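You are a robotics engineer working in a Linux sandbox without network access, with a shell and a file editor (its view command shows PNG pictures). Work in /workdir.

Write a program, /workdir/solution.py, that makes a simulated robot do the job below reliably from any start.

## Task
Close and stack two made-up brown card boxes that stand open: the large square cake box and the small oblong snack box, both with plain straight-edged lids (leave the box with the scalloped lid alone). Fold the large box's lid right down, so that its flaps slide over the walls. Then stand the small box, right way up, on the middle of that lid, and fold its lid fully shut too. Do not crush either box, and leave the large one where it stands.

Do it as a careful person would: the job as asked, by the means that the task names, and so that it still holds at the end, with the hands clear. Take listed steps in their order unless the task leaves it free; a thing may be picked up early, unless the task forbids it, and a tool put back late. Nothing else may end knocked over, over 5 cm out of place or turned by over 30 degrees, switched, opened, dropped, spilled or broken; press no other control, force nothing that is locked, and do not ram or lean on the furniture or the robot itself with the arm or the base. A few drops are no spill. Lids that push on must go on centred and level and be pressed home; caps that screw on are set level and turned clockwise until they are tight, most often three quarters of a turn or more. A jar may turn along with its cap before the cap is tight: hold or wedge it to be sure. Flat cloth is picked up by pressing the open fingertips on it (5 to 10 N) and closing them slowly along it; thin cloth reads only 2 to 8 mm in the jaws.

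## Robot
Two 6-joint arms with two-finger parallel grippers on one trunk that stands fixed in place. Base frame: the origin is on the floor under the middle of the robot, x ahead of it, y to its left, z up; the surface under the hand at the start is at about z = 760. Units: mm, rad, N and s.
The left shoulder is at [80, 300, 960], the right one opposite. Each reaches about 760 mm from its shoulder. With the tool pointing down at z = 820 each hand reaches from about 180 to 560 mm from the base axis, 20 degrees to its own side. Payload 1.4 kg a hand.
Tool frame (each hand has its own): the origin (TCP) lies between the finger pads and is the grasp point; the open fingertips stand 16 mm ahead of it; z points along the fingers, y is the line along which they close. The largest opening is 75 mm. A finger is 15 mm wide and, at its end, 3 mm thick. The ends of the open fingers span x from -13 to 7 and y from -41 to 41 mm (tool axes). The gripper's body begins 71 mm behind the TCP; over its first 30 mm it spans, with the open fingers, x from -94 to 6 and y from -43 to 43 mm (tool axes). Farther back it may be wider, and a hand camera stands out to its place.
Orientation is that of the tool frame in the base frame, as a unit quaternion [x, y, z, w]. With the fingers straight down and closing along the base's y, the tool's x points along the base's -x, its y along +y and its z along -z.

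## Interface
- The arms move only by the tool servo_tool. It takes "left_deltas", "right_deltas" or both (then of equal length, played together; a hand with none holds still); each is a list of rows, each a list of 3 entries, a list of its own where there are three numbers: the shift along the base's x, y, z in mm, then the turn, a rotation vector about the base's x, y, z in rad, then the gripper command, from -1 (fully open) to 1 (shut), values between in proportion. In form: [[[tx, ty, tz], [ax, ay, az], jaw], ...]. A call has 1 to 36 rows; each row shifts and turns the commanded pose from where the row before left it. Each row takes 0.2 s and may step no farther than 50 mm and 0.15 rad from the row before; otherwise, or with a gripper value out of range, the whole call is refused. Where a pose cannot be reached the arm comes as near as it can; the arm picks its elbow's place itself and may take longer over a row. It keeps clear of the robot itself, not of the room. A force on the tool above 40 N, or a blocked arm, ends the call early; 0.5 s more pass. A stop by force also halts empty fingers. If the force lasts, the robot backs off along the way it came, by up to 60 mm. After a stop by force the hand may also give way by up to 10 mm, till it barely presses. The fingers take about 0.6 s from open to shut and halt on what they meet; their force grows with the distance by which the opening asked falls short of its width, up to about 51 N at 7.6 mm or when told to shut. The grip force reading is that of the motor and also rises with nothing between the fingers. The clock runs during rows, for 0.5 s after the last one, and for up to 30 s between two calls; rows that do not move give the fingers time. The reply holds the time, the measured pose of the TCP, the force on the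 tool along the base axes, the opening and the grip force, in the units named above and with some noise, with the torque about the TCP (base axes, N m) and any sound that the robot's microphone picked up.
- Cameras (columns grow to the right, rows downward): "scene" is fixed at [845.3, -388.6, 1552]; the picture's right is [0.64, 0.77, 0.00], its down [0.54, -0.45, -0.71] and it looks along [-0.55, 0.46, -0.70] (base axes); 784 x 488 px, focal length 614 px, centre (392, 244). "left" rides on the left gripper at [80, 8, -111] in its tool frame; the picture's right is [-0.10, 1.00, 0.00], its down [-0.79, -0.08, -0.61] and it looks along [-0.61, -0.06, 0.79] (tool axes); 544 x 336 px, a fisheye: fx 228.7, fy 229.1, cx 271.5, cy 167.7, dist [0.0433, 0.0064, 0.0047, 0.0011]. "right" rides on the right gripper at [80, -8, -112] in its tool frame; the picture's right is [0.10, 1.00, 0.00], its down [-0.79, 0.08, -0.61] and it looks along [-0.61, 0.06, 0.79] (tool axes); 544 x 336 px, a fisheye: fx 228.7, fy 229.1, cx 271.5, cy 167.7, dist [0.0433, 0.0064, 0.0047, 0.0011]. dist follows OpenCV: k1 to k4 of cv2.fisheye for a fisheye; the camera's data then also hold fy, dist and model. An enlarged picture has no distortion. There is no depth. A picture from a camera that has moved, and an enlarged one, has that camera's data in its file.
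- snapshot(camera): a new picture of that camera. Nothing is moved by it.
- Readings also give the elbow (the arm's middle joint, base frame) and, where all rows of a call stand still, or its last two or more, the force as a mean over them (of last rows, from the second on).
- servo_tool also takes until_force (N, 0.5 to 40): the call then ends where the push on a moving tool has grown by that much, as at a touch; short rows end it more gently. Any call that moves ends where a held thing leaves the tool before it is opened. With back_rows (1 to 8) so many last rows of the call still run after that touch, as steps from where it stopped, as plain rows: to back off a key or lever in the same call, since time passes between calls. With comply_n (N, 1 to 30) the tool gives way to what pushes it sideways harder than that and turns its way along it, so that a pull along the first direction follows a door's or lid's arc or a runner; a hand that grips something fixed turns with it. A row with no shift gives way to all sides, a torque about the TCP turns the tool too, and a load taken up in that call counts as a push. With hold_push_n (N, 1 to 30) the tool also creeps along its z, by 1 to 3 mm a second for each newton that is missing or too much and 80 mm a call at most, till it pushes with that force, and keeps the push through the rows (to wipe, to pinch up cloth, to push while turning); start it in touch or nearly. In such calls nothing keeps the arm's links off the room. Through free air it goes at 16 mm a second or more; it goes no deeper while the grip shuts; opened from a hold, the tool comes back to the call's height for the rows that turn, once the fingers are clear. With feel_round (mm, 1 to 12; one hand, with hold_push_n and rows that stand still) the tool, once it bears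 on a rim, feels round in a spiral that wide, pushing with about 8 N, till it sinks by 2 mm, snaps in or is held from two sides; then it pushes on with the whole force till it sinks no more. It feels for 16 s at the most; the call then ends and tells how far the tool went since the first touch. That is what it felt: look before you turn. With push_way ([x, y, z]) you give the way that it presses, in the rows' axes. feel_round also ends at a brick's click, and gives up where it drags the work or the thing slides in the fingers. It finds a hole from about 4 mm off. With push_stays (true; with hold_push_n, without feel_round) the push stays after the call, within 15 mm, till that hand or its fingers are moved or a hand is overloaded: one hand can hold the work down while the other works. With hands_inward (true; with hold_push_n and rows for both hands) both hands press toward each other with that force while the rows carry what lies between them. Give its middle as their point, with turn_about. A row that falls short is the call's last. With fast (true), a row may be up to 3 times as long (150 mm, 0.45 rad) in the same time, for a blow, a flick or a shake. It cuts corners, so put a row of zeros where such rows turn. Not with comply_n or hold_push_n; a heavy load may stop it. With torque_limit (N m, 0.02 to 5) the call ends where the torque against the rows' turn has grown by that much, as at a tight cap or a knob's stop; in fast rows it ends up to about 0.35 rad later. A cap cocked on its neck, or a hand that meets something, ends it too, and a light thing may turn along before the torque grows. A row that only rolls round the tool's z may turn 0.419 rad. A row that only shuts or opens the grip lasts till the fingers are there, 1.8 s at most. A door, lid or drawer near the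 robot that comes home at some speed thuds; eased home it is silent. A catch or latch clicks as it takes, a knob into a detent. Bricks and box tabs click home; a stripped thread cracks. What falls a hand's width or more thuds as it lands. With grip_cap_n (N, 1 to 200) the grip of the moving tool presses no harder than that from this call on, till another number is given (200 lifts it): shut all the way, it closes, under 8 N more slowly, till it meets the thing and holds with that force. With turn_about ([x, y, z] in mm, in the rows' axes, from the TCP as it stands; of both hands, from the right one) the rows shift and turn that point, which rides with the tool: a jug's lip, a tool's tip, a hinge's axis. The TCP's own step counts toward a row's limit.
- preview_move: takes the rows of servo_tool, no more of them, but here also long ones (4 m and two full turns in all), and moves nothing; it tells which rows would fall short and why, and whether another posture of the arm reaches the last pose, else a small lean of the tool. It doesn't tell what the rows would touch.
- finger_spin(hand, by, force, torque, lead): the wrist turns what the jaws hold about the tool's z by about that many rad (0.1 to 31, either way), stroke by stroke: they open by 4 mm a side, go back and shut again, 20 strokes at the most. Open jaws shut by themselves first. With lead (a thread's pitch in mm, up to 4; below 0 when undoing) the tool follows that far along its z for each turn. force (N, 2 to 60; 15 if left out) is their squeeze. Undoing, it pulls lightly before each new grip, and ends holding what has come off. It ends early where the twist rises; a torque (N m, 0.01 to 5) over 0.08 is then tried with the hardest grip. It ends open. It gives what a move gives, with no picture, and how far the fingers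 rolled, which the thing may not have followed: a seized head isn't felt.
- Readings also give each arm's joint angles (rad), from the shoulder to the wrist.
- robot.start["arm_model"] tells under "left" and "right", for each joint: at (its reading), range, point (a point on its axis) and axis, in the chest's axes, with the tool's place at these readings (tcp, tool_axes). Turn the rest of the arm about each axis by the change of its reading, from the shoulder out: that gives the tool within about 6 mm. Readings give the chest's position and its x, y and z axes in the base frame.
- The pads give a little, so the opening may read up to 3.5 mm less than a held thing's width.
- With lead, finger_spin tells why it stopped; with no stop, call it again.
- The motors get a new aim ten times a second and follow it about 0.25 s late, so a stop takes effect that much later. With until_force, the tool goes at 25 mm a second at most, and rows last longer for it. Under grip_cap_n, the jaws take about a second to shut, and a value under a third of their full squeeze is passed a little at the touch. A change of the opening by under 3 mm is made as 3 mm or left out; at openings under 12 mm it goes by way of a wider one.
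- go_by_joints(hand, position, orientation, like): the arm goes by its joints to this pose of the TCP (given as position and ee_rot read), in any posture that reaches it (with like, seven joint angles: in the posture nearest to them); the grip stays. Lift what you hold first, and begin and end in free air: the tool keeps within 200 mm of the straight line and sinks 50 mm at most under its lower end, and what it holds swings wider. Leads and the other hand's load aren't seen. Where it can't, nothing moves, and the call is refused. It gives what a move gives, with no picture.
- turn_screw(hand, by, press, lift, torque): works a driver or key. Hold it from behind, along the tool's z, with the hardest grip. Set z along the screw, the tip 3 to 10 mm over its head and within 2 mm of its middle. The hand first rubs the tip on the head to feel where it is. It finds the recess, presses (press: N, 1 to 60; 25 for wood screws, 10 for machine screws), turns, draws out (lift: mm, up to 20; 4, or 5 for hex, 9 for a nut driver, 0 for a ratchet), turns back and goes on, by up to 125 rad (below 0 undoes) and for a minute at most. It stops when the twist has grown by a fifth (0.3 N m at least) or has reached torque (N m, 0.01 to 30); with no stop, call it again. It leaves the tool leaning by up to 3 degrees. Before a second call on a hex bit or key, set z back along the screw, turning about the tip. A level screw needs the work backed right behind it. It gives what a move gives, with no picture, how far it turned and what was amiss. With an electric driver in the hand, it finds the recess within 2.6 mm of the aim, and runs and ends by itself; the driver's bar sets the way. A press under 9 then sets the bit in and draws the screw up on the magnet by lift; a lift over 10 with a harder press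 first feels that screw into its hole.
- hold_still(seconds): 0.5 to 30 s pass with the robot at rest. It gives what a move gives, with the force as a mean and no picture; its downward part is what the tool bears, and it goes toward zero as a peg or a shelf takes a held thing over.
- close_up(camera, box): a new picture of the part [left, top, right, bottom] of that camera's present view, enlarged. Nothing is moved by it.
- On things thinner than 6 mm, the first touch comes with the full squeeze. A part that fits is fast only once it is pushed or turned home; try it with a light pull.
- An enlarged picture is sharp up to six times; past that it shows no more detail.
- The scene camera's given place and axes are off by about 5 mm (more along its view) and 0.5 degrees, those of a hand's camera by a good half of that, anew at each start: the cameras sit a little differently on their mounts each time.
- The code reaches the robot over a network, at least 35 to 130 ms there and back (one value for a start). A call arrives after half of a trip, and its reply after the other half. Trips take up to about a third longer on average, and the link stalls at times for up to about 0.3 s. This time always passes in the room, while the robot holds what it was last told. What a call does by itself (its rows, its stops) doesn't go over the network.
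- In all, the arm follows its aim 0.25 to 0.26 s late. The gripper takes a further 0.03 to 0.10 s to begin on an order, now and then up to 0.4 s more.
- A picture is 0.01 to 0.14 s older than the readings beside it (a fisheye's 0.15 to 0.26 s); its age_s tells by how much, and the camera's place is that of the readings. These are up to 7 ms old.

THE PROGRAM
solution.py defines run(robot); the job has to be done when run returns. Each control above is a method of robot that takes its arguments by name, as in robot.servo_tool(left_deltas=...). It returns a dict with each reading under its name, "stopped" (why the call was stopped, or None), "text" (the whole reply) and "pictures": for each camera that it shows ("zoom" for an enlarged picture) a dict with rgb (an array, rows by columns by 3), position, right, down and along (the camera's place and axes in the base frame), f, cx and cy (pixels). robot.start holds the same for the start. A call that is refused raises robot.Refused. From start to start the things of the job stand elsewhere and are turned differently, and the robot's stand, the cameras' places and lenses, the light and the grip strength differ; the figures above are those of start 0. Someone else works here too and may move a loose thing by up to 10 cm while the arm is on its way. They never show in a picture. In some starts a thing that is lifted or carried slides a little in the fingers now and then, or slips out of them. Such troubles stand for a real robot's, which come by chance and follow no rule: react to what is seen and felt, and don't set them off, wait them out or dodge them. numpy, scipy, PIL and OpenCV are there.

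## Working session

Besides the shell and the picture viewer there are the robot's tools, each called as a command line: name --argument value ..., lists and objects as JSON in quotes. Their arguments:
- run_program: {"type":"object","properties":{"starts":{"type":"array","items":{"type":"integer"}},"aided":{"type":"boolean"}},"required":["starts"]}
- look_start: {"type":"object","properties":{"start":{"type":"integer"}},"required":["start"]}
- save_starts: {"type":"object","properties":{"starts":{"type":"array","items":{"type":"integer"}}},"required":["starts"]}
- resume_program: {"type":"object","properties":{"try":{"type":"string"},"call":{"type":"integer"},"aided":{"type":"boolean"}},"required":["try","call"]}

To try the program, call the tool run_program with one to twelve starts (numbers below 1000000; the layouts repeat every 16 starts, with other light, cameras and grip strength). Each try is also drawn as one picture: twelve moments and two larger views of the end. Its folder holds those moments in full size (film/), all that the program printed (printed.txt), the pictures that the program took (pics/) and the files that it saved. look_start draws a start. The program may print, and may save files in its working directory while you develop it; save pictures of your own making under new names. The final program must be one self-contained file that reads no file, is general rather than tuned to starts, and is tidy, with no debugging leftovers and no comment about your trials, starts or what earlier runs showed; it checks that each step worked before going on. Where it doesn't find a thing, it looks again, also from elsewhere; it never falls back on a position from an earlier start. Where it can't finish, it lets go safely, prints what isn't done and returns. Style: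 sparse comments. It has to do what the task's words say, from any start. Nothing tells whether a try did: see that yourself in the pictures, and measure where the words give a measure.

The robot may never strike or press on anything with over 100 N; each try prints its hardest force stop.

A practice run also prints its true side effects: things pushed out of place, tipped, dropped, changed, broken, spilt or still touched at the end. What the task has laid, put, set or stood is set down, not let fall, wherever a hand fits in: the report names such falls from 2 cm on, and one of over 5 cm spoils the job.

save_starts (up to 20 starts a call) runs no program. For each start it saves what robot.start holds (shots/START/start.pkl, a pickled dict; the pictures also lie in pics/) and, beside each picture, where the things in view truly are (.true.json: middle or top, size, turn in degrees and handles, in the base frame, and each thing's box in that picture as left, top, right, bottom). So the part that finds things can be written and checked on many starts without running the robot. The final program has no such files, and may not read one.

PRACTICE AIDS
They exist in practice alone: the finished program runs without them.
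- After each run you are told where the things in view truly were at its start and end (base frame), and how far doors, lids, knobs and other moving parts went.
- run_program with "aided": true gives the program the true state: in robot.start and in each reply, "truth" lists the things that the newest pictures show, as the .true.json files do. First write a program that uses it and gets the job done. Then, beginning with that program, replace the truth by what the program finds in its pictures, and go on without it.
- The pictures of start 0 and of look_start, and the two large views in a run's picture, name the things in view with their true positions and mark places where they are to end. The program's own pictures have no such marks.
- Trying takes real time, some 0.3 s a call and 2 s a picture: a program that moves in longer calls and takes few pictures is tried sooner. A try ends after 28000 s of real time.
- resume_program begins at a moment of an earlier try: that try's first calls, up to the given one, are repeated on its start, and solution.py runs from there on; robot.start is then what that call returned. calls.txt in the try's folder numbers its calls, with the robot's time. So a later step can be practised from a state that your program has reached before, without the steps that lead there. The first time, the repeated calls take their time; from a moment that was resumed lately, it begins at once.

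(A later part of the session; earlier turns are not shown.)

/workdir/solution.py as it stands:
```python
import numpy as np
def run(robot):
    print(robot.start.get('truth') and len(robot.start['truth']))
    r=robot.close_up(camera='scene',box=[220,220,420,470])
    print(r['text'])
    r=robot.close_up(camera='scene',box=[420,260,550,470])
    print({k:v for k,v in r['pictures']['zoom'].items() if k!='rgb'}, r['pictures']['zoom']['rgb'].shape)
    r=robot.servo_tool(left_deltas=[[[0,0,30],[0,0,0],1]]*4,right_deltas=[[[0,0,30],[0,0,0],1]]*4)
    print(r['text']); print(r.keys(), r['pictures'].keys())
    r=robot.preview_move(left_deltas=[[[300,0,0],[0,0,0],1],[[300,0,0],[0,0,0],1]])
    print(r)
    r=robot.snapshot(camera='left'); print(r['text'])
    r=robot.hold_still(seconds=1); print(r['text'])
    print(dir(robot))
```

View /workdir/v.png

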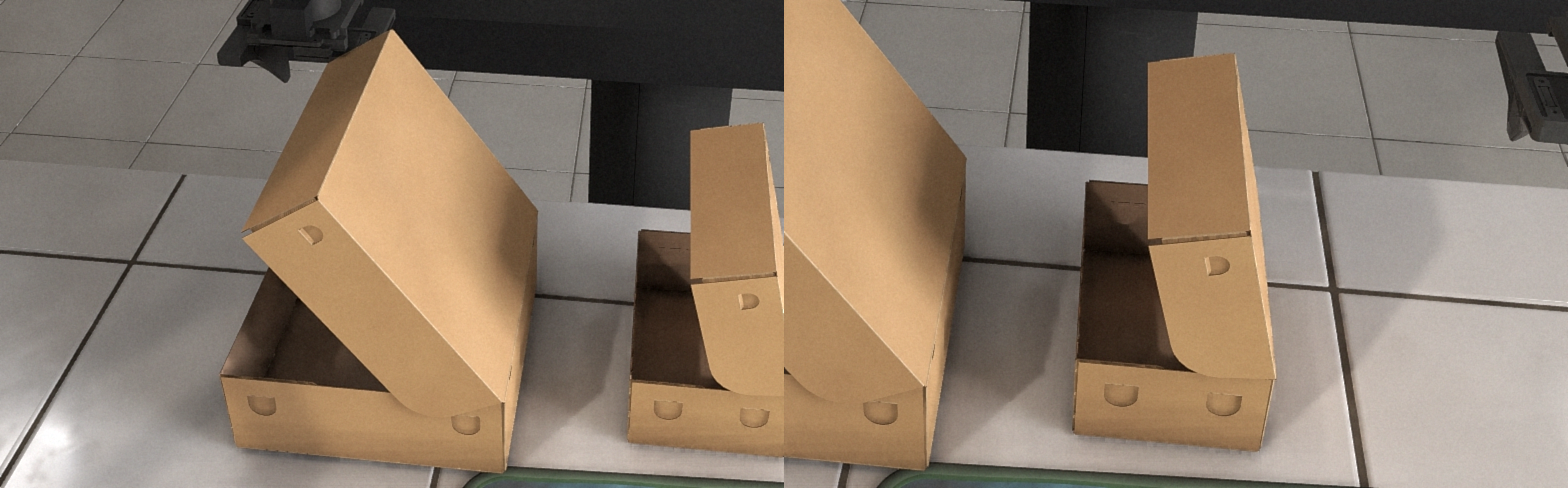

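```bash
mkdir -p /workdir/dev; cd /workdir/dev; cat > kin.py <<'E'
import numpy as np
from scipy.spatial.transform import Rotation as Rot

def unit(v):
    v = np.asarray(v, float)
    return v / np.linalg.norm(v)

def rotv(v):
    v = np.asarray(v, float)
    a = np.linalg.norm(v)
    if a < 1e-12:
        return np.eye(3)
    x, y, z = v / a
    k = np.array([[0, -z, y], [z, 0, -x], [-y, x, 0]])
    return np.eye(3) + np.sin(a) * k + (1 - np.cos(a)) * k @ k

def logm(R):
    return Rot.from_matrix(R).as_rotvec()

def frame(z, y):
    z = unit(z)
    y = unit(np.asarray(y, float) - np.dot(y, z) * z)
    return np.column_stack([np.cross(y, z), y, z])

class Kin:
    J = [0, 1, 3, 4, 5, 6]
    def __init__(self, model, chest):
        J = self.J
        self.q0 = np.array(model['at'])[J]
        self.lo, self.hi = np.array(model['range'])[J].T
        self.point = np.array(model['point'])[J] + chest
        self.axis = np.array([unit(model['axis'][j]) for j in J])
        self.tcp = np.array(model['tcp']) + chest
        self.R0 = Rot.from_matrix(np.array(model['tool_axes']).T).as_matrix()
    def chain(self, q):
        R, t = np.eye(3), np.zeros(3)
        pts, axes = [], []
        for p, a, d in zip(self.point, self.axis, q - self.q0):
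            pts.append(R @ p + t)
            axes.append(R @ a)
            R = R @ rotv(a * d)
            t = pts[-1] - R @ p
        return R @ self.tcp + t, R @ self.R0, np.array(pts), np.array(axes)
    def ik(self, p, R, q=None, it=60):
        q = self.q0.copy() if q is None else q.copy()
        for _ in range(it):
            pc, Rc, pts, axes = self.chain(q)
            e = np.r_[p - pc, 200 * logm(R @ Rc.T)]
            if np.linalg.norm(e) < 0.2:
                break
            Jm = np.vstack([np.cross(axes, pc - pts).T, 200 * axes.T])
            dq = np.linalg.solve(Jm.T @ Jm + 100 * np.eye(6), Jm.T @ e)
            q = np.clip(q + dq / max(1, np.abs(dq).max() / 0.4), self.lo, self.hi)
        return q, np.linalg.norm(e)
    def margin(self, q):
        return np.minimum(q - self.lo, self.hi - q).min()
E
cat > t1.py <<'E'
from kin import *
import pickle
st=pickle.load(open('../shots/0/start.pkl','rb'))
K={h:Kin(st['arm_model'][h],np.array([0,0,960.])) for h in('left','right')}
print(K['left'].chain(np.array([0.007, 0.443, 1.187, 1.517, 1.58, -0.005]))[:2])
np.set_printoptions(precision=2,suppress=True,linewidth=160)
lay=sorted({(500,140),(500,190),(450,90),(450,40),(550,140),(500,90),(550,40),(550,90),(450,190),(450,140),(400,90),(500,40)})
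print('side wall grasp, right')
for a in (20,35,50):
  for sg in (1,-1):
    R=frame([0,np.sin(np.radians(a)),-np.cos(np.radians(a))],[sg,0,0])
    print(a,sg,R[:,0])
    for x,y in [(500,190),(550,140),(550,40),(400,90),(450,190)]:
        q,e=K['right'].ik(np.array([x-78,y-30,810]),R)
        q2,e2=K['right'].ik(np.array([x+20-78,y-240-30,910]),R)
        print('  ',x,y,q,round(e,1),round(K['right'].margin(q),2),q2,round(e2,1),round(K['right'].margin(q2),2))
E
python3 t1.py
cat > base.py <<'E'

class Arms:
    def __init__(self, robot):
        self.robot = robot
        self.r = robot.start
        chest = np.array(robot.start['chest position'])
        self.kin = {h: Kin(robot.start['arm_model'][h], chest) for h in ('left', 'right')}
        self.jaw = {'left': -1.0, 'right': -1.0}
    def pose(self, h):
        return np.array(self.r[h + '_position']), Rot.from_quat(self.r[h + '_ee_rot']).as_matrix()
    def q(self, h):
        return np.array(self.r[h + '_joint angles'])[Kin.J]
    def rows(self, h, poses, step=35, turn=0.12, start=None):
        p0, R0 = start or self.pose(h)
        rows = []
        for p, R in poses:
            d, w = np.asarray(p, float) - p0, logm(R @ R0.T)
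            n = max(1, int(np.ceil(max(np.linalg.norm(d) / step, np.linalg.norm(w) / turn))))
            rows += [[(d / n).tolist(), (w / n).tolist(), self.jaw[h]]] * n
            p0, R0 = np.asarray(p, float), R
        return rows
    def send(self, h, rows, **kw):
        for i in range(0, len(rows), 36):
            self.r = self.robot.servo_tool(**{h + '_deltas': rows[i:i + 36]}, **kw)
            if self.r['stopped']:
                break
        return self.r['stopped']
    def go(self, h, poses, step=35, turn=0.12, **kw):
        return self.send(h, self.rows(h, poses, step, turn), **kw)
    def grip(self, h, jaw, **kw):
        self.jaw[h] = jaw
        return self.send(h, [[[0, 0, 0], [0, 0, 0], jaw]] * 2, **kw)
    def say(self, h, tag=''):
        r = self.r
        print(tag, 't', r['t'], 'p', r[h + '_position'], 'F', r[h + '_contact_force'], 'w', r[h + '_width'], r[h + '_finger_force'], r['stopped'] or '', r.get('sound', ''))

def project(cam, P):
    d = np.asarray(P, float) - cam['position']
    x, y, z = d @ cam['right'], d @ cam['down'], d @ cam['along']
    if cam.get('model') == 'fisheye':
        r = np.hypot(x, y) + 1e-9
        t = np.arctan2(r, z)
        k = cam['dist']
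        s = t * (1 + k[0] * t**2 + k[1] * t**4 + k[2] * t**6 + k[3] * t**8) / r
        return np.stack([cam['cx'] + cam['f'] * x * s, cam['cy'] + cam['fy'] * y * s], -1)
    return np.stack([cam['cx'] + cam['f'] * x / z, cam['cy'] + cam.get('fy', cam['f']) * y / z], -1)

def zoom_at(robot, P, radius):
    cam = robot.start['pictures']['scene']
    u, v = project(cam, P)
    hh = min(243, radius * cam['f'] / ((np.asarray(P) - cam['position']) @ cam['along']))
    hw = hh * 784 / 488
    u, v = np.clip(u, hw, 784 - hw), np.clip(v, hh, 488 - hh)
    return robot.close_up(camera='scene', box=[int(u - hw), int(v - hh), int(u + hw), int(v + hh)])
E
cat > e1.py <<'E'

def run(robot):
    A = Arms(robot)
    h = 'left'
    p, R = A.pose(h)
    A.go(h, [(p + [0, 0, 60], R)]); A.say(h)
    for k in range(3):
        A.grip(h, -1); A.say(h)
    for k in range(4):
        A.send(h, [[[0, 0, -2], [0, 0, 0], -1]]); A.say(h)
    for k in range(4):
        A.send(h, [[[0, 0, 2], [0, 0, 0], -1]]); A.say(h)
    P = np.array([450, 250, 1100.])
    for z, y, jaw in [([0, -1, 0], [1, 0, 0.6], -1), ([0, -1, 0], [0.6, 0, -1], -1), ([0, -1, 0], [0.6, 0, -1], 1)]:
        R = frame(z, y)
        P = np.array([470, 60, 1080.])
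        print(A.kin[h].ik(P, R))
        try:
            A.r = robot.go_by_joints(hand=h, position=P.tolist(), orientation=Rot.from_matrix(R).as_quat().tolist())
        except robot.Refused as e:
            print(e); continue
        A.grip(h, jaw); A.say(h)
        print(A.r[h + '_ee_rot'], A.r[h + '_joint angles'])
        zoom_at(robot, P - 90 * R[:, 2], 150)
        robot.snapshot(camera=h)
E
cat kin.py base.py e1.py > ../solution.py
```

```text
(array([ 395.99927164,  299.36311647, 1003.94087617]), array([[-0.9999138 ,  0.01203483, -0.00524961],
       [ 0.01198602,  0.99988554,  0.00923244],
       [ 0.00536012,  0.00916872, -0.9999436 ]]))
side wall grasp, right
20 1 [-0.    0.94  0.34]
   500 190 [0.78 1.05 1.03 0.81 1.33 2.06] 66.2 0.0 [0.31 0.51 1.56 0.96 1.24 1.9 ] 0.0 0.16
   550 140 [0.65 1.1  0.94 0.89 1.29 2.06] 38.4 0.0 [0.16 0.67 1.3  1.11 1.23 1.75] 0.0 0.31
   550 40 [0.47 0.87 1.37 0.73 1.26 2.06] 2.4 0.0 [-0.07  0.68  1.29  1.19  1.22  1.5 ] 0.1 0.34
   400 90 [0.78 0.55 1.96 0.38 1.32 2.06] 65.9 0.0 [0.08 0.11 2.1  0.91 1.22 1.65] 0.0 0.41
   450 190 [0.85 0.9  1.34 0.64 1.34 2.06] 80.9 0.0 [0.35 0.33 1.82 0.86 1.24 1.94] 0.1 0.12
20 -1 [-0.   -0.94 -0.34]
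   500 190 [ 0.89  1.5   0.03  1.31  1.35 -0.65] 22.0 0.0 [ 0.49  0.6   1.3   1.07  1.26 -1.05] 0.1 0.47
   550 140 [ 0.76  1.29  0.47  1.11  1.32 -0.77] 20.9 0.42 [ 0.34  0.74  1.08  1.21  1.24 -1.21] 0.0 0.33
   550 40 [ 0.62  1.01  0.99  0.93  1.29 -0.92] 0.0 0.6 [ 0.13  0.65  1.22  1.23  1.22 -1.44] 0.0 0.31
   400 90 [ 0.92  0.68  1.59  0.59  1.36 -0.62] 0.0 0.95 [ 0.35  0.11  1.98  0.93  1.24 -1.2 ] 0.1 0.6
   450 190 [ 0.96  1.24  0.55  1.06  1.37 -0.58] 0.1 0.47 [ 0.55  0.42  1.58  0.96  1.28 -0.99] 0.0 0.58
35 1 [-0.    0.82  0.57]
   500 190 [0.73 0.96 1.36 0.38 1.13 2.06] 70.3 0.0 [0.23 0.5  1.7  0.78 0.98 1.85] 0.0 0.21
   550 140 [0.59 1.01 1.26 0.5  1.07 2.06] 40.9 0.0 [0.09 0.68 1.41 0.99 0.96 1.68] 0.0 0.38
   550 40 [0.41 0.86 1.54 0.47 1.02 2.06] 0.0 0.0 [-0.14  0.74  1.31  1.19  0.97  1.4 ] 0.0 0.35
   400 90 [0.71 0.55 2.15 0.   1.12 2.06] 66.0 0.0 [-0.04  0.17  2.16  0.84  0.96  1.52] 0.0 0.54
   450 190 [0.8  0.84 1.61 0.22 1.16 2.06] 84.8 0.0 [0.26 0.33 1.95 0.68 0.98 1.89] 0.1 0.17
35 -1 [-0.   -0.82 -0.57]
   500 190 [ 0.84  1.11  0.86  0.69  1.18 -0.64] 0.0 0.82 [ 0.4   0.5   1.5   0.87  1.01 -1.1 ] 0.2 0.66
   550 140 [ 0.71  1.14  0.79  0.78  1.12 -0.77] 0.0 0.75 [ 0.25  0.66  1.24  1.06  0.98 -1.27] 0.0 0.47
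   550 40 [ 0.55  0.87  1.31  0.62  1.06 -0.93] 0.1 0.92 [ 0.02  0.65  1.26  1.21  0.96 -1.54] 0.2 0.32
   400 90 [ 0.85  0.56  1.88  0.22  1.18 -0.62] 0.0 1.15 [ 0.21  0.07  2.06  0.87  0.98 -1.31] 0.0 0.67
   450 190 [ 0.91  0.94  1.2   0.5   1.21 -0.57] 0.1 1.03 [ 0.45  0.32  1.76  0.76  1.03 -1.04] 0.1 0.77
50 1 [-0.    0.64  0.77]
   500 190 [ 0.69  0.98  1.56 -0.05  0.94  2.06] 86.6 0.0 [0.17 0.54 1.81 0.59 0.71 1.83] 0.0 0.23
   550 140 [0.55 1.02 1.45 0.12 0.86 2.06] 55.9 0.0 [0.03 0.74 1.48 0.89 0.7  1.62] 0.0 0.44
   550 40 [0.36 0.9  1.66 0.18 0.77 2.06] 7.9 0.0 [-0.2   0.85  1.29  1.24  0.72  1.27] 0.0 0.3
   400 90 [ 0.66  0.66  2.29 -0.43  0.92  2.06] 78.8 0.0 [-0.13  0.3   2.18  0.81  0.71  1.38] 0.0 0.67
   450 190 [ 0.76  0.88  1.79 -0.22  0.98  2.06] 100.5 0.0 [0.19 0.38 2.06 0.47 0.72 1.86] 0.0 0.2
50 -1 [-0.   -0.64 -0.77]
   500 190 [ 0.78  0.95  1.3   0.2   1.   -0.57] 0.1 0.96 [ 0.31  0.45  1.67  0.67  0.75 -1.11] 0.0 0.72
   550 140 [ 0.65  0.98  1.22  0.32  0.91 -0.71] 0.0 0.88 [ 0.16  0.63  1.37  0.94  0.71 -1.32] 0.0 0.59
   550 40 [ 0.47  0.8   1.54  0.3   0.82 -0.9 ] 0.0 0.79 [-0.07  0.7   1.27  1.26  0.7  -1.68] 0.0 0.28
   400 90 [ 0.78  0.51  2.12 -0.18  1.   -0.57] 0.1 0.94 [ 0.07  0.09  2.12  0.84  0.7  -1.46] 0.0 0.6
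   450 190 [ 0.86  0.82  1.55  0.04  1.05 -0.51] 0.0 1.01 [ 0.35  0.27  1.92  0.56  0.77 -1.06] 0.2 0.73
```

run_program --starts '[12]'

```text
start 12: the program ran to its end; ended at 19 s after 24 calls; force stops 0; side effects: none; picture: runs/003_start12/film.png
truly, at the start (base frame, mm): second large cake box lid middle [517.0, -156.0, 920.0], turned to 34.4 degrees (shut 90.0, open -30.0); small snack box middle [500.0, 40.0, 760.0], turned 0.0 degrees; top of the cake box stack top [517.0, -154.0, 920.0], turned 0.0 degrees; second small snack box lid middle [500.0, 84.0, 884.0], turned to 14.0 degrees (shut 90.0, open -30.0); second large cake box left front flap middle [424.0, -263.0, 799.0], turned to 89.7 degrees (shut 0.0, open 90.0); second large cake box left lid flap middle [418.0, -228.0, 972.0], turned to 89.3 degrees (shut 0.0, open 90.0); second large cake box left skirt middle [417.0, -182.0, 901.0], turned to 89.3 degrees (shut 0.0, open 90.0); second large cake box left wall middle [422.0, -200.0, 797.0], turned to 89.3 degrees (shut 0.0, open 90.0); second large cake box left back flap middle [424.0, -128.0, 796.0], turned to 89.7 degrees (shut 0.0, open 90.0); second large cake box front wall middle [519.0, -299.0, 799.0], turned to 89.3 degrees (shut 0.0, open 90.0); second small snack box left skirt middle [418.0, 57.0, 878.0], turned to 89.3 degrees (shut 0.0, open 90.0); second small snack box back wall middle [500.0, 97.0, 794.0], turned to 89.3 degrees (shut 0.0, open 90.0); second large cake box front skirt middle [516.0, -237.0, 986.0], turned to 89.3 degrees (shut 0.0, open 90.0); second small snack box left back flap middle [423.0, 72.0, 792.0], turned to 89.6 degrees (shut 0.0, open 90.0); second small snack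 box left lid flap middle [420.0, 49.0, 920.0], turned to 89.3 degrees (shut 0.0, open 90.0); large cake box middle [520.0, -200.0, 762.0], turned 0.0 degrees
truly, at the end (base frame, mm): second large cake box lid middle [517.0, -156.0, 920.0], turned to 34.4 degrees (shut 90.0, open -30.0); small snack box middle [500.0, 40.0, 760.0], turned 0.0 degrees; top of the cake box stack top [517.0, -154.0, 920.0], turned 0.0 degrees; second small snack box lid middle [500.0, 84.0, 884.0], turned to 14.0 degrees (shut 90.0, open -30.0); second large cake box left front flap middle [424.0, -263.0, 799.0], turned to 89.7 degrees (shut 0.0, open 90.0); second small snack box front skirt middle [500.0, 44.0, 934.0], turned to 89.3 degrees (shut 0.0, open 90.0); second large cake box left lid flap middle [418.0, -228.0, 972.0], turned to 89.3 degrees (shut 0.0, open 90.0); second large cake box left skirt middle [417.0, -182.0, 901.0], turned to 89.3 degrees (shut 0.0, open 90.0); second small snack box left lid flap middle [420.0, 49.0, 920.0], turned to 89.3 degrees (shut 0.0, open 90.0); second large cake box left wall middle [422.0, -200.0, 797.0], turned to 89.3 degrees (shut 0.0, open 90.0); second small snack box right lid flap middle [580.0, 49.0, 920.0], turned to 89.3 degrees (shut 0.0, open 90.0); second small snack box left skirt middle [418.0, 57.0, 878.0], turned to 89.3 degrees (shut 0.0, open 90.0); second large cake box left back flap middle [424.0, -128.0, 796.0], turned to 89.7 degrees (shut 0.0, open 90.0); second large cake box front wall middle [519.0, -299.0, 799.0], turned to 89.3 degrees (shut 0.0, open 90.0); second small snack box right skirt middle [582.0, 57.0, 878.0], turned to 89.3 degrees (shut 0.0, open 90.0); second large cake box front skirt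 middle [516.0, -237.0, 986.0], turned to 89.3 degrees (shut 0.0, open 90.0)
truly, parts that move: second large cake box lid turns from 90 (shut) to -30 (open) degrees: 34.4 at the start, 34.4 to 34.4 on the way, 34.4 at the end; second small snack box lid turns from 90 (shut) to -30 (open) degrees: 14 at the start, 14 to 14 on the way, 14 at the end; second large cake box left front flap turns from 0 (shut) to 90 (open) degrees: 89.7 at the start, 89.7 to 89.7 on the way, 89.7 at the end; second large cake box left lid flap turns from 0 (shut) to 90 (open) degrees: 89.3 at the start, 89.3 to 89.3 on the way, 89.3 at the end; second large cake box left skirt turns from 0 (shut) to 90 (open) degrees: 89.3 at the start, 89.3 to 89.3 on the way, 89.3 at the end; second large cake box left wall turns from 0 (shut) to 90 (open) degrees: 89.3 at the start, 89.3 to 89.3 on the way, 89.3 at the end; second large cake box left back flap turns from 0 (shut) to 90 (open) degrees: 89.7 at the start, 89.7 to 89.7 on the way, 89.7 at the end; second large cake box front wall turns from 0 (shut) to 90 (open) degrees: 89.3 at the start, 89.3 to 89.3 on the way, 89.3 at the end
 t 1.0 p [395.5, 298.7, 939.9] F [1.8, -0.5, -2.2] w 75.0 0.0  
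 t 2.0 p [395.7, 298.7, 939.9] F [-0.6, 0.3, -1.1] w 75.0 0.1  
 t 3.1 p [395.7, 298.8, 939.9] F [-0.6, 0.5, -1.6] w 75.0 0.0  
 t 4.1 p [395.8, 298.8, 940.0] F [0.3, 0.7, -1.8] w 75.0 0.1  
 t 4.9 p [396.0, 298.9, 939.9] F [2.0, -0.7, 0.0] w 75.0 0.0  
 t 5.8 p [396.8, 298.8, 939.9] F [2.8, -0.1, 1.1] w 75.0 0.1  
 t 6.6 p [397.3, 298.8, 938.8] F [2.0, 0.1, 0.3] w 75.0 0.1  
 t 7.5 p [397.6, 298.8, 937.2] F [3.5, 0.4, 1.4] w 75.0 0.1  
 t 8.3 p [397.3, 298.9, 937.4] F [0.3, 0.7, -0.7] w 75.0 0.0  
 t 9.1 p [396.3, 298.8, 937.9] F [-2.1, 0.7, -2.3] w 75.0 0.1  
 t 9.9 p [395.9, 299.1, 938.5] F [-1.4, 0.1, -1.9] w 75.0 0.2  
 t 10.8 p [396.6, 299.4, 941.1] F [-2.3, -0.4, -2.2] w 75.0 0.0  
(array([ 0.18792758,  0.25820984,  1.94781523, -0.63020577,  0.18786022,
       -0.54563052]), np.float64(0.1948165175631287))
 t 13.3 p [473.3, 60.4, 1078.7] F [3.1, -0.8, -0.5] w 75.0 0.0  
[0.614, 0.351, -0.347, 0.615] [0.187, 0.269, 0.0, 1.941, -0.635, 0.192, -0.539]
(array([ 0.16301087,  0.48957659,  1.68697402, -0.60371338,  0.16304392,
        1.02811228]), np.float64(0.061315375179318427))
 t 16.0 p [468.0, 58.3, 1083.1] F [-2.6, -0.4, 0.7] w 75.0 0.0  
[-0.19, -0.68, 0.681, -0.193] [0.168, 0.48, 0.0, 1.698, -0.627, 0.171, 1.042]
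(array([ 0.16301087,  0.48957659,  1.68697402, -0.60371338,  0.16304392,
        1.02811228]), np.float64(0.061315375179318427))
 t 18.6 p [468.4, 58.4, 1080.5] F [-2.3, 0.6, 0.1] w 0.0 44.1  
[0.187, 0.683, -0.68, 0.189] [0.168, 0.482, 0.0, 1.693, -0.588, 0.171, 1.019]
```

```bash
cd /workdir; cat > mont.py <<'E'
import cv2,numpy as np,sys,glob
def mont(files,cols=2,w=784,h=488,out='/workdir/v.png'):
    ims=[]
    for f in files:
        im=cv2.imread(f) if isinstance(f,str) else f
        s=min(w/im.shape[1],h/im.shape[0]); im=cv2.resize(im,None,fx=s,fy=s,interpolation=cv2.INTER_AREA if s<1 else cv2.INTER_CUBIC)
        c=np.zeros((h,w,3),np.uint8); c[:im.shape[0],:im.shape[1]]=im[:h,:w]
        if isinstance(f,str): cv2.putText(c,f.split('/')[-1][:-4],(4,14),0,0.5,(0,255,255),1)
        ims.append(c)
    while len(ims)%cols: ims.append(np.zeros((h,w,3),np.uint8))
    cv2.imwrite(out,np.vstack([np.hstack(ims[i:i+cols]) for i in range(0,len(ims),cols)]))
if __name__=='__main__':
    cols=int(sys.argv[1]); w=int(sys.argv[2])
    mont(sys.argv[3:],cols,w,int(w*488/784))
E
ls runs/003_start12/pics; python3 mont.py 2 784 $(ls runs/003_start12/pics/*.png | grep -v 000_)
```

```text
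000_left.json
000_left.png
000_right.json
000_right.png
000_scene.json
000_scene.png
017_zoom.json
017_zoom.png
018_left.json
018_left.png
021_zoom.json
021_zoom.png
022_left.json
022_left.png
026_zoom.json
026_zoom.png
027_left.json
027_left.png
```

View /workdir/v.png

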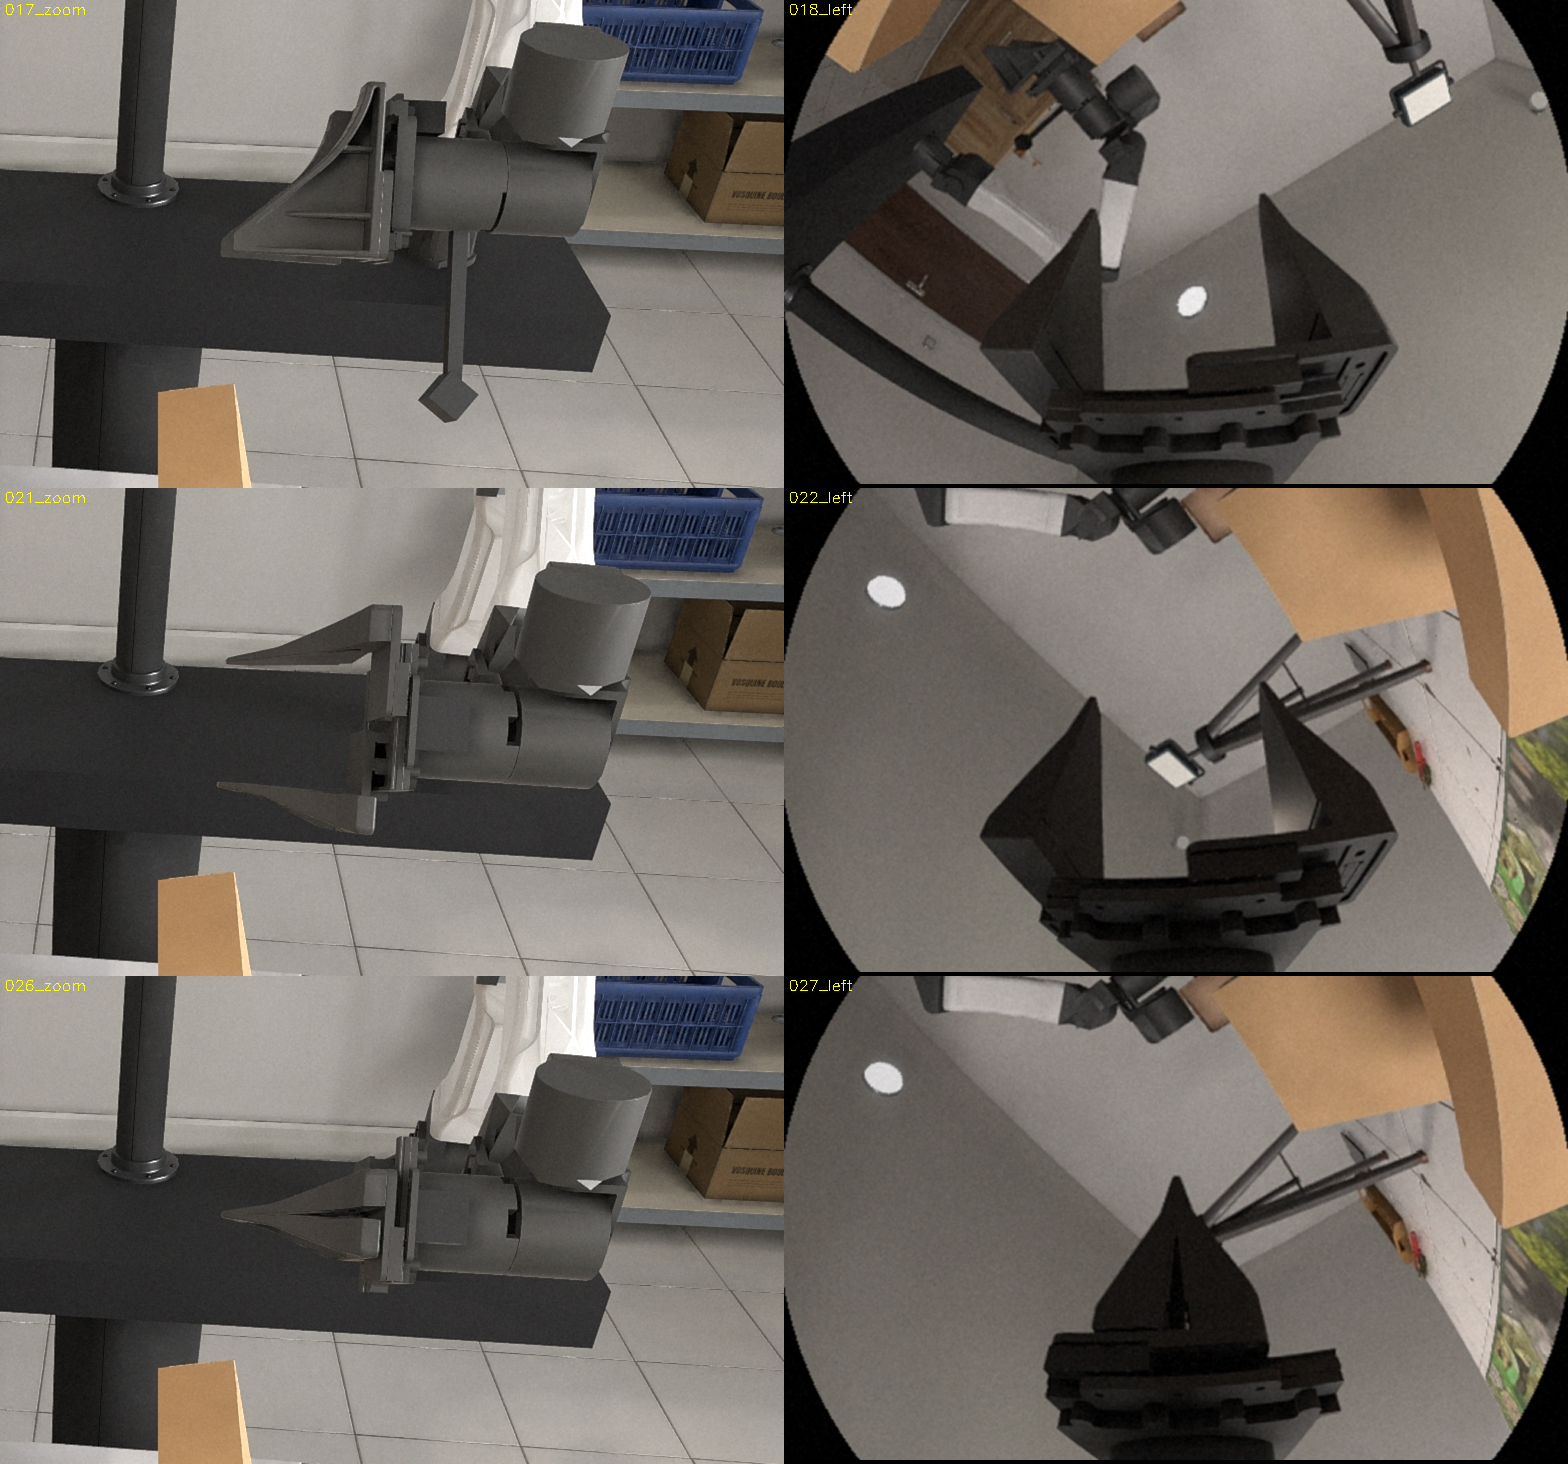

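```bash
cd /workdir/dev; cat >> base.py <<'E'

def tr(r):
    T = {t['name'].replace('second ', '').replace(' cake box', '').replace(' snack box', ''): t for t in r.get('truth', [])}
    s = ''
    for n in ('large', 'small'):
        if n in T:
            s += ' %s %s yaw %s tilt %s' % (n, T[n]['centre'], T[n]['yaw'], T[n]['tilt'])
        if n + ' lid' in T:
            s += ' %s lid %s piv %s ax %s' % (n, T[n + ' lid']['now'], T[n + ' lid']['pivot'], T[n + ' lid']['axis'])
    print('    T:', s)
    return T
E
cat > e2.py <<'E'

def run(robot):
    A = Arms(robot)
    h = 'right'
    T = tr(robot.start)
    piv = np.array(T['large lid']['pivot'])
    p, R = A.pose(h)
    A.jaw[h] = 0.95
    A.go(h, [(np.array([290, -330, 900]), R), (np.array([290, -330, 1030]), frame([.5, 0, -.8], [0, 1, 0]))]); A.say(h)
    R = frame([0.6, -0.25, -0.76], [0.3, 1, 0])
    def at(a, off=0, r=160):
        a = np.radians(a)
        return piv + [-30, 0, 0] + r * np.array([0, -np.sin(a), np.cos(a)]) + off * np.array([0, np.cos(a), np.sin(a)]) - 16 * R[:, 2]
    A.go(h, [(at(34, 40) + [-100, -60, 70], R), (at(34, 40) + [0, 0, 60], R), (at(34, 25), R)]); A.say(h)
    c = at(34, 25)
    zoom_at(robot, piv + [0, -100, 50], 200)
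    for a in [34, 38, 44, 52, 60, 66, 72, 78, 82, 86, 88, 90, 92]:
        A.send(h, A.rows(h, [(at(a), R)], step=10, start=(c, R))); c = at(a)
        A.say(h, str(a)); tr(A.r)
        if a in (60, 78, 92):
            tr(zoom_at(robot, piv + [0, -100, 50], 200))
    A.send(h, A.rows(h, [(at(90, 60), R)], step=15, start=(c, R)))
    A.say(h); tr(A.r)
    A.r = robot.hold_still(seconds=5); A.say(h); tr(A.r)
    tr(zoom_at(robot, piv + [0, -100, 50], 200))
E
cat kin.py base.py e2.py > ../solution.py
```

```text
(no output)
```

run_program --starts '[12]' --aided true

```text
start 12: the program ran to its end; ended at 26 s after 22 calls; force stops 0; side effects: none; picture: runs/004_start12/film.png
truly, at the start (base frame, mm): second large cake box lid middle [517.0, -156.0, 920.0], turned to 34.4 degrees (shut 90.0, open -30.0); small snack box middle [500.0, 40.0, 760.0], turned 0.0 degrees; top of the cake box stack top [517.0, -154.0, 920.0], turned 0.0 degrees; second small snack box lid middle [500.0, 84.0, 884.0], turned to 14.0 degrees (shut 90.0, open -30.0); second large cake box left front flap middle [424.0, -263.0, 799.0], turned to 89.7 degrees (shut 0.0, open 90.0); second large cake box left lid flap middle [418.0, -228.0, 972.0], turned to 89.3 degrees (shut 0.0, open 90.0); second large cake box left skirt middle [417.0, -182.0, 901.0], turned to 89.3 degrees (shut 0.0, open 90.0); second large cake box left wall middle [422.0, -200.0, 797.0], turned to 89.3 degrees (shut 0.0, open 90.0); second large cake box left back flap middle [424.0, -128.0, 796.0], turned to 89.7 degrees (shut 0.0, open 90.0); second large cake box front wall middle [519.0, -299.0, 799.0], turned to 89.3 degrees (shut 0.0, open 90.0); second small snack box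 left skirt middle [418.0, 57.0, 878.0], turned to 89.3 degrees (shut 0.0, open 90.0); second small snack box back wall middle [500.0, 97.0, 794.0], turned to 89.3 degrees (shut 0.0, open 90.0); second large cake box front skirt middle [516.0, -237.0, 986.0], turned to 89.3 degrees (shut 0.0, open 90.0); second small snack box left back flap middle [423.0, 72.0, 792.0], turned to 89.6 degrees (shut 0.0, open 90.0); second small snack box left lid flap middle [420.0, 49.0, 920.0], turned to 89.3 degrees (shut 0.0, open 90.0); large cake box middle [520.0, -200.0, 762.0], turned 0.0 degrees
truly, at the end (base frame, mm): second large cake box lid middle [520.0, -203.0, 845.0], turned to 85.2 degrees (shut 90.0, open -30.0); small snack box middle [500.0, 40.0, 760.0], turned 0.0 degrees; top of the cake box stack top [520.0, -202.0, 846.0], turned 0.0 degrees; second small snack box lid middle [500.0, 84.0, 884.0], turned to 14.0 degrees (shut 90.0, open -30.0); second large cake box left lid flap middle [421.0, -290.0, 819.0], turned to 89.3 degrees (shut 0.0, open 90.0); second large cake box front skirt middle [520.0, -305.0, 819.0], turned to 89.3 degrees (shut 0.0, open 90.0); second large cake box left skirt middle [419.0, -205.0, 813.0], turned to 89.3 degrees (shut 0.0, open 90.0); second large cake box left wall middle [423.0, -201.0, 799.0], turned to 89.5 degrees (shut 0.0, open 90.0); large cake box middle [520.0, -200.0, 762.0], turned 0.0 degrees; second large cake box right lid flap middle [619.0, -289.0, 819.0], turned to 89.3 degrees (shut 0.0, open 90.0); second large cake box left back flap middle [424.0, -130.0, 798.0], turned to 89.7 degrees (shut 0.0, open 90.0); second large cake box right skirt middle [621.0, -205.0, 813.0], turned to 89.3 degrees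 (shut 0.0, open 90.0); second large cake box right wall middle [617.0, -201.0, 799.0], turned to 89.5 degrees (shut 0.0, open 90.0); second large cake box back wall middle [520.0, -103.0, 802.0], turned to 90.7 degrees (shut 0.0, open 90.0); second large cake box right back flap middle [616.0, -130.0, 798.0], turned to 89.7 degrees (shut 0.0, open 90.0); second small snack box left skirt middle [418.0, 57.0, 878.0], turned to 89.3 degrees (shut 0.0, open 90.0)
truly, parts that move: second large cake box lid turns from 90 (shut) to -30 (open) degrees: 34.4 at the start, 34.4 to 85.2 on the way, 85.2 at the end; second small snack box lid turns from 90 (shut) to -30 (open) degrees: 14 at the start, 14 to 14 on the way, 14 at the end; second large cake box left front flap turns from 0 (shut) to 90 (open) degrees: 89.7 at the start, 89.7 to 89.7 on the way, 89.7 at the end; second large cake box left lid flap turns from 0 (shut) to 90 (open) degrees: 89.3 at the start, 89.3 to 89.3 on the way, 89.3 at the end; second large cake box left skirt turns from 0 (shut) to 90 (open) degrees: 89.3 at the start, 89.3 to 89.3 on the way, 89.3 at the end; second large cake box left wall turns from 0 (shut) to 90 (open) degrees: 89.3 at the start, 89.3 to 89.5 on the way, 89.5 at the end; second large cake box left back flap turns from 0 (shut) to 90 (open) degrees: 89.7 at the start, 89.7 to 89.7 on the way, 89.7 at the end; second large cake box front wall turns from 0 (shut) to 90 (open) degrees: 89.3 at the start, 89.3 to 89.3 on the way, 89.3 at the end
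[1.0, 0.0, 0.0] small [500.0, 40.0, 760.0] yaw 0.0 tilt 0 small lid 14.0 piv [500.0, 97.0, 828.0] ax [1.0, 0.0, 0.0]
82 t 15.0 p [481.6, -253.6, 882.1] F [0.5, 0.7, 1.8] w 2.0 0.2  
    T:  large [520.0, -200.0, 762.0] yaw 0.0 tilt 1 large lid 75.1 piv [520.0, -104.0, 839.0] ax [1.0, 0.0, 0.0] small [500.0, 40.0, 760.0] yaw 0.0 tilt 0 small lid 14.0 piv [500.0, 97.0, 828.0] ax [1.0, 0.0, 0.0]
86 t 16.0 p [482.0, -254.5, 870.7] F [-0.2, 0.2, 2.5] w 2.0 0.1  
    T:  large [520.0, -200.0, 762.0] yaw 0.0 tilt 1 large lid 79.1 piv [520.0, -104.0, 839.0] ax [1.0, 0.0, 0.0] small [500.0, 40.0, 760.0] yaw 0.0 tilt 0 small lid 14.0 piv [500.0, 97.0, 828.0] ax [1.0, 0.0, 0.0]
88 t 16.8 p [482.6, -254.6, 865.6] F [0.0, 1.4, 2.7] w 2.0 0.0  
    T:  large [520.0, -200.0, 762.0] yaw 0.0 tilt 1 large lid 81.1 piv [520.0, -104.0, 839.0] ax [1.0, 0.0, 0.0] small [500.0, 40.0, 760.0] yaw 0.0 tilt 0 small lid 14.0 piv [500.0, 97.0, 828.0] ax [1.0, 0.0, 0.0]
90 t 17.6 p [482.8, -254.4, 859.9] F [2.1, 1.8, 2.8] w 2.0 0.3  
    T:  large [520.0, -200.0, 762.0] yaw 0.0 tilt 1 large lid 83.2 piv [520.0, -104.0, 839.0] ax [1.0, 0.0, 0.0] small [500.0, 40.0, 760.0] yaw 0.0 tilt 0 small lid 14.0 piv [500.0, 97.0, 828.0] ax [1.0, 0.0, 0.0]
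92 t 18.5 p [482.7, -254.8, 854.8] F [-0.8, 0.7, 2.7] w 2.0 0.7  
    T:  large [520.0, -200.0, 762.0] yaw 0.0 tilt 1 large lid 85.0 piv [520.0, -104.0, 839.0] ax [1.0, 0.0, 0.0] small [500.0, 40.0, 760.0] yaw 0.0 tilt 0 small lid 14.0 piv [500.0, 97.0, 828.0] ax [1.0, 0.0, 0.0]
    T:  large [520.0, -200.0, 762.0] yaw 0.0 tilt 1 large lid 85.0 piv [520.0, -104.0, 839.0] ax [1.0, 0.0, 0.0] small [500.0, 40.0, 760.0] yaw 0.0 tilt 0 small lid 14.0 piv [500.0, 97.0, 828.0] ax [1.0, 0.0, 0.0]
 t 20.2 p [478.0, -256.3, 905.2] F [-2.2, -0.1, -3.3] w 2.0 0.1  
    T:  large [520.0, -200.0, 762.0] yaw 0.0 tilt 1 large lid 85.2 piv [520.0, -104.0, 839.0] ax [1.0, 0.0, 0.0] small [500.0, 40.0, 760.0] yaw 0.0 tilt 0 small lid 14.0 piv [500.0, 97.0, 828.0] ax [1.0, 0.0, 0.0]
 t 25.9 p [478.4, -256.4, 905.7] F [0.2, 1.3, -1.5] w 2.0 0.0  
    T:  large [520.0, -200.0, 762.0] yaw 0.0 tilt 1 large lid 85.2 piv [520.0, -104.0, 839.0] ax [1.0, 0.0, 0.0] small [500.0, 40.0, 760.0] yaw 0.0 tilt 0 small lid 14.0 piv [500.0, 97.0, 828.0] ax [1.0, 0.0, 0.0]
    T:  large [520.0, -200.0, 762.0] yaw 0.0 tilt 1 large lid 85.2 piv [520.0, -104.0, 839.0] ax [1.0, 0.0, 0.0] small [500.0, 40.0, 760.0] yaw 0.0 tilt 0 small lid 14.0 piv [500.0, 97.0, 828.0] ax [1.0, 0.0, 0.0]
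```

```bash
cd /workdir; cut -c1-130 runs/004_start12/printed.txt | head -32; python3 mont.py 3 520 $(ls runs/004_start12/pics/*.png | grep -v 000_)
```

```text
    T:  large [520.0, -200.0, 762.0] yaw 0.0 tilt 1 large lid 34.4 piv [519.0, -100.0, 838.0] ax [1.0, 0.0, 0.02] small [500.0, 40
 t 1.8 p [289.9, -329.6, 1027.0] F [-1.2, 1.1, -3.8] w 2.0 0.1  
 t 4.7 p [479.5, -163.1, 995.7] F [7.2, 4.8, 2.7] w 2.0 0.1  
34 t 6.0 p [479.6, -184.8, 982.4] F [3.4, 3.0, 2.7] w 2.0 0.0  
    T:  large [520.0, -200.0, 762.0] yaw 0.0 tilt 1 large lid 34.4 piv [519.0, -100.0, 838.0] ax [1.0, 0.0, 0.02] small [500.0, 40
38 t 7.0 p [479.7, -193.7, 975.9] F [3.5, 2.8, 0.3] w 2.0 0.0  
    T:  large [520.0, -200.0, 762.0] yaw 0.0 tilt 1 large lid 36.4 piv [519.0, -101.0, 838.0] ax [1.0, 0.0, 0.01] small [500.0, 40
44 t 8.1 p [480.3, -207.0, 965.3] F [3.1, 2.0, 0.5] w 2.0 0.0  
    T:  large [520.0, -200.0, 762.0] yaw 0.0 tilt 1 large lid 40.6 piv [520.0, -103.0, 839.0] ax [1.0, 0.0, 0.0] small [500.0, 40.
52 t 9.3 p [479.6, -221.2, 948.6] F [4.9, 2.2, 1.1] w 2.0 0.0  
    T:  large [520.0, -200.0, 762.0] yaw 0.0 tilt 1 large lid 48.0 piv [520.0, -103.0, 839.0] ax [1.0, 0.0, 0.0] small [500.0, 40.
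60 t 10.5 p [479.3, -233.6, 931.8] F [2.9, 1.4, 1.1] w 2.0 0.2  
    T:  large [520.0, -200.0, 762.0] yaw 0.0 tilt 1 large lid 55.6 piv [520.0, -103.0, 839.0] ax [1.0, 0.0, 0.0] small [500.0, 40.
    T:  large [520.0, -200.0, 762.0] yaw 0.0 tilt 1 large lid 55.6 piv [520.0, -103.0, 839.0] ax [1.0, 0.0, 0.0] small [500.0, 40.
66 t 11.7 p [480.3, -241.5, 919.9] F [2.8, 0.9, 2.5] w 2.0 0.1  
    T:  large [520.0, -200.0, 762.0] yaw 0.0 tilt 1 large lid 60.7 piv [520.0, -104.0, 839.0] ax [1.0, 0.0, 0.0] small [500.0, 40.
72 t 12.8 p [480.6, -247.2, 907.9] F [-0.4, 1.1, 2.2] w 2.0 0.2  
    T:  large [520.0, -200.0, 762.0] yaw 0.0 tilt 1 large lid 65.5 piv [520.0, -104.0, 839.0] ax [1.0, 0.0, 0.0] small [500.0, 40.
78 t 13.8 p [481.3, -252.5, 891.8] F [0.0, 1.2, 2.6] w 2.0 0.1  
    T:  large [520.0, -200.0, 762.0] yaw 0.0 tilt 1 large lid 71.6 piv [520.0, -104.0, 839.0] ax [1.0, 0.0, 0.0] small [500.0, 40.
    T:  large [520.0, -200.0, 762.0] yaw 0.0 tilt 1 large lid 71.6 piv [520.0, -104.0, 839.0] ax [1.0, 0.0, 0.0] small [500.0, 40.
82 t 15.0 p [481.6, -253.6, 882.1] F [0.5, 0.7, 1.8] w 2.0 0.2  
    T:  large [520.0, -200.0, 762.0] yaw 0.0 tilt 1 large lid 75.1 piv [520.0, -104.0, 839.0] ax [1.0, 0.0, 0.0] small [500.0, 40.
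86 t 16.0 p [482.0, -254.5, 870.7] F [-0.2, 0.2, 2.5] w 2.0 0.1  
    T:  large [520.0, -200.0, 762.0] yaw 0.0 tilt 1 large lid 79.1 piv [520.0, -104.0, 839.0] ax [1.0, 0.0, 0.0] small [500.0, 40.
88 t 16.8 p [482.6, -254.6, 865.6] F [0.0, 1.4, 2.7] w 2.0 0.0  
    T:  large [520.0, -200.0, 762.0] yaw 0.0 tilt 1 large lid 81.1 piv [520.0, -104.0, 839.0] ax [1.0, 0.0, 0.0] small [500.0, 40.
90 t 17.6 p [482.8, -254.4, 859.9] F [2.1, 1.8, 2.8] w 2.0 0.3  
    T:  large [520.0, -200.0, 762.0] yaw 0.0 tilt 1 large lid 83.2 piv [520.0, -104.0, 839.0] ax [1.0, 0.0, 0.0] small [500.0, 40.
92 t 18.5 p [482.7, -254.8, 854.8] F [-0.8, 0.7, 2.7] w 2.0 0.7  
    T:  large [520.0, -200.0, 762.0] yaw 0.0 tilt 1 large lid 85.0 piv [520.0, -104.0, 839.0] ax [1.0, 0.0, 0.0] small [500.0, 40.
    T:  large [520.0, -200.0, 762.0] yaw 0.0 tilt 1 large lid 85.0 piv [520.0, -104.0, 839.0] ax [1.0, 0.0, 0.0] small [500.0, 40.
```

View /workdir/v.png

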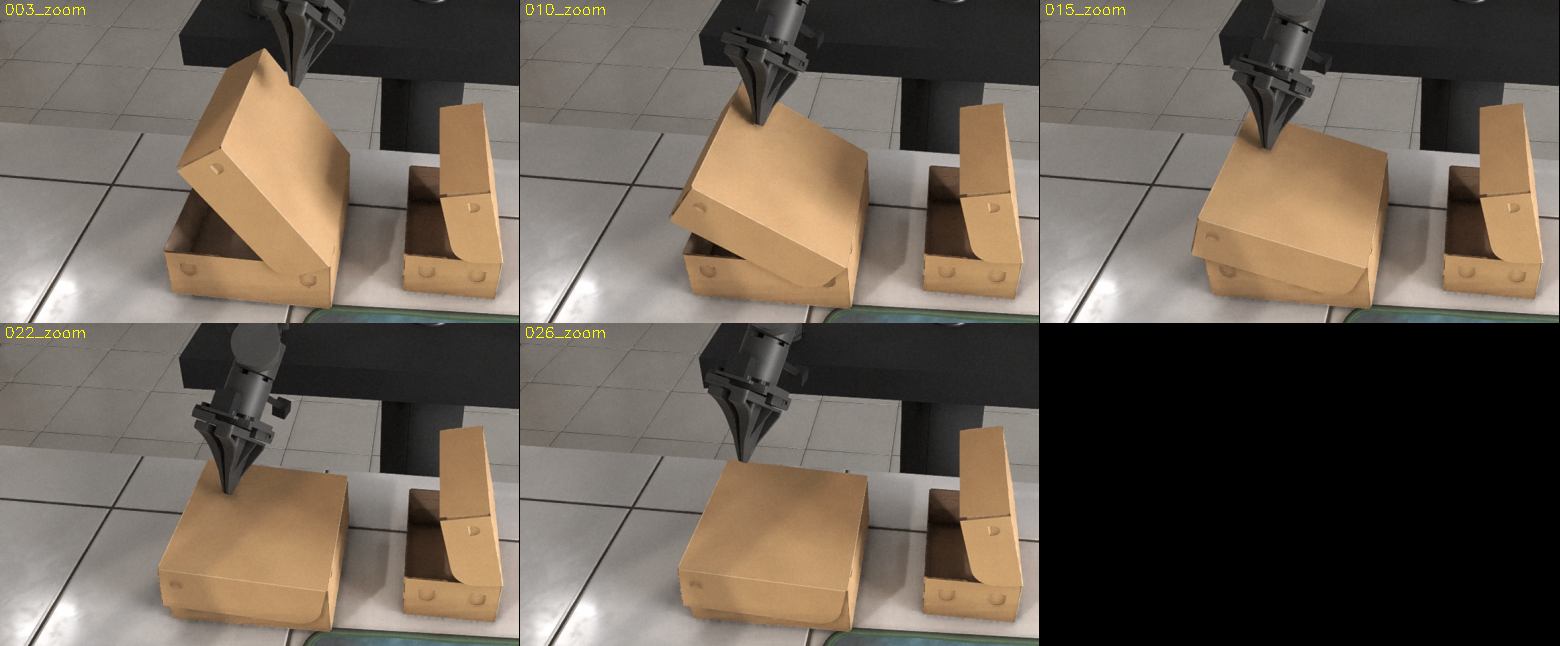

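```bash
cd /workdir/dev; cat ../runs/004_start12/calls.txt | tr '\n' ';'; sed -i "s/'yaw'\], T\[n\]\['tilt'\])/'yaw'], T[n]['tilt'])/" base.py
cat > e3.py <<'E'

def run(robot):
    A = Arms(robot)
    h = 'right'
    A.jaw[h] = 0.95
    T = tr(robot.start)
    for k in range(14):
        A.send(h, [[[0, 0, -3], [0, 0, 0], 0.95]] + [[[0, 0, 0], [0, 0, 0], 0.95]] * 3)
        T = {t['name']: t for t in A.r['truth']}
        L = T['second large cake box lid']
        print(k, A.r[h + '_position'], A.r.get(h + '_mean force'), L['now'], L['pivot'], L['handles'], [l for l in A.r['text'].split('\n') if 'sound' in l or 'hear' in l])
        if A.r[h + '_contact_force'][2] > 12: break
    zoom_at(robot, [520, -200, 850], 200)
    A.send(h, [[[0, 0, 15], [0, 0, 0], 0.95]] * 6)
    A.r = robot.hold_still(seconds=5); A.say(h); tr(A.r)
E
cat kin.py base.py e3.py > ../solution.py
```

```text
1 1.8 s servo_tool;2 4.7 s servo_tool;3 4.8 s close_up;4 6.0 s servo_tool;5 7.0 s servo_tool;6 8.1 s servo_tool;7 9.3 s servo_tool;8 10.5 s servo_tool;9 10.7 s close_up;10 11.7 s servo_tool;11 12.8 s servo_tool;12 13.8 s servo_tool;13 13.9 s close_up;14 15.0 s servo_tool;15 16.0 s servo_tool;16 16.8 s servo_tool;17 17.6 s servo_tool;18 18.5 s servo_tool;19 18.6 s close_up;20 20.2 s servo_tool;21 25.9 s hold_still;22 26.0 s close_up;
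```

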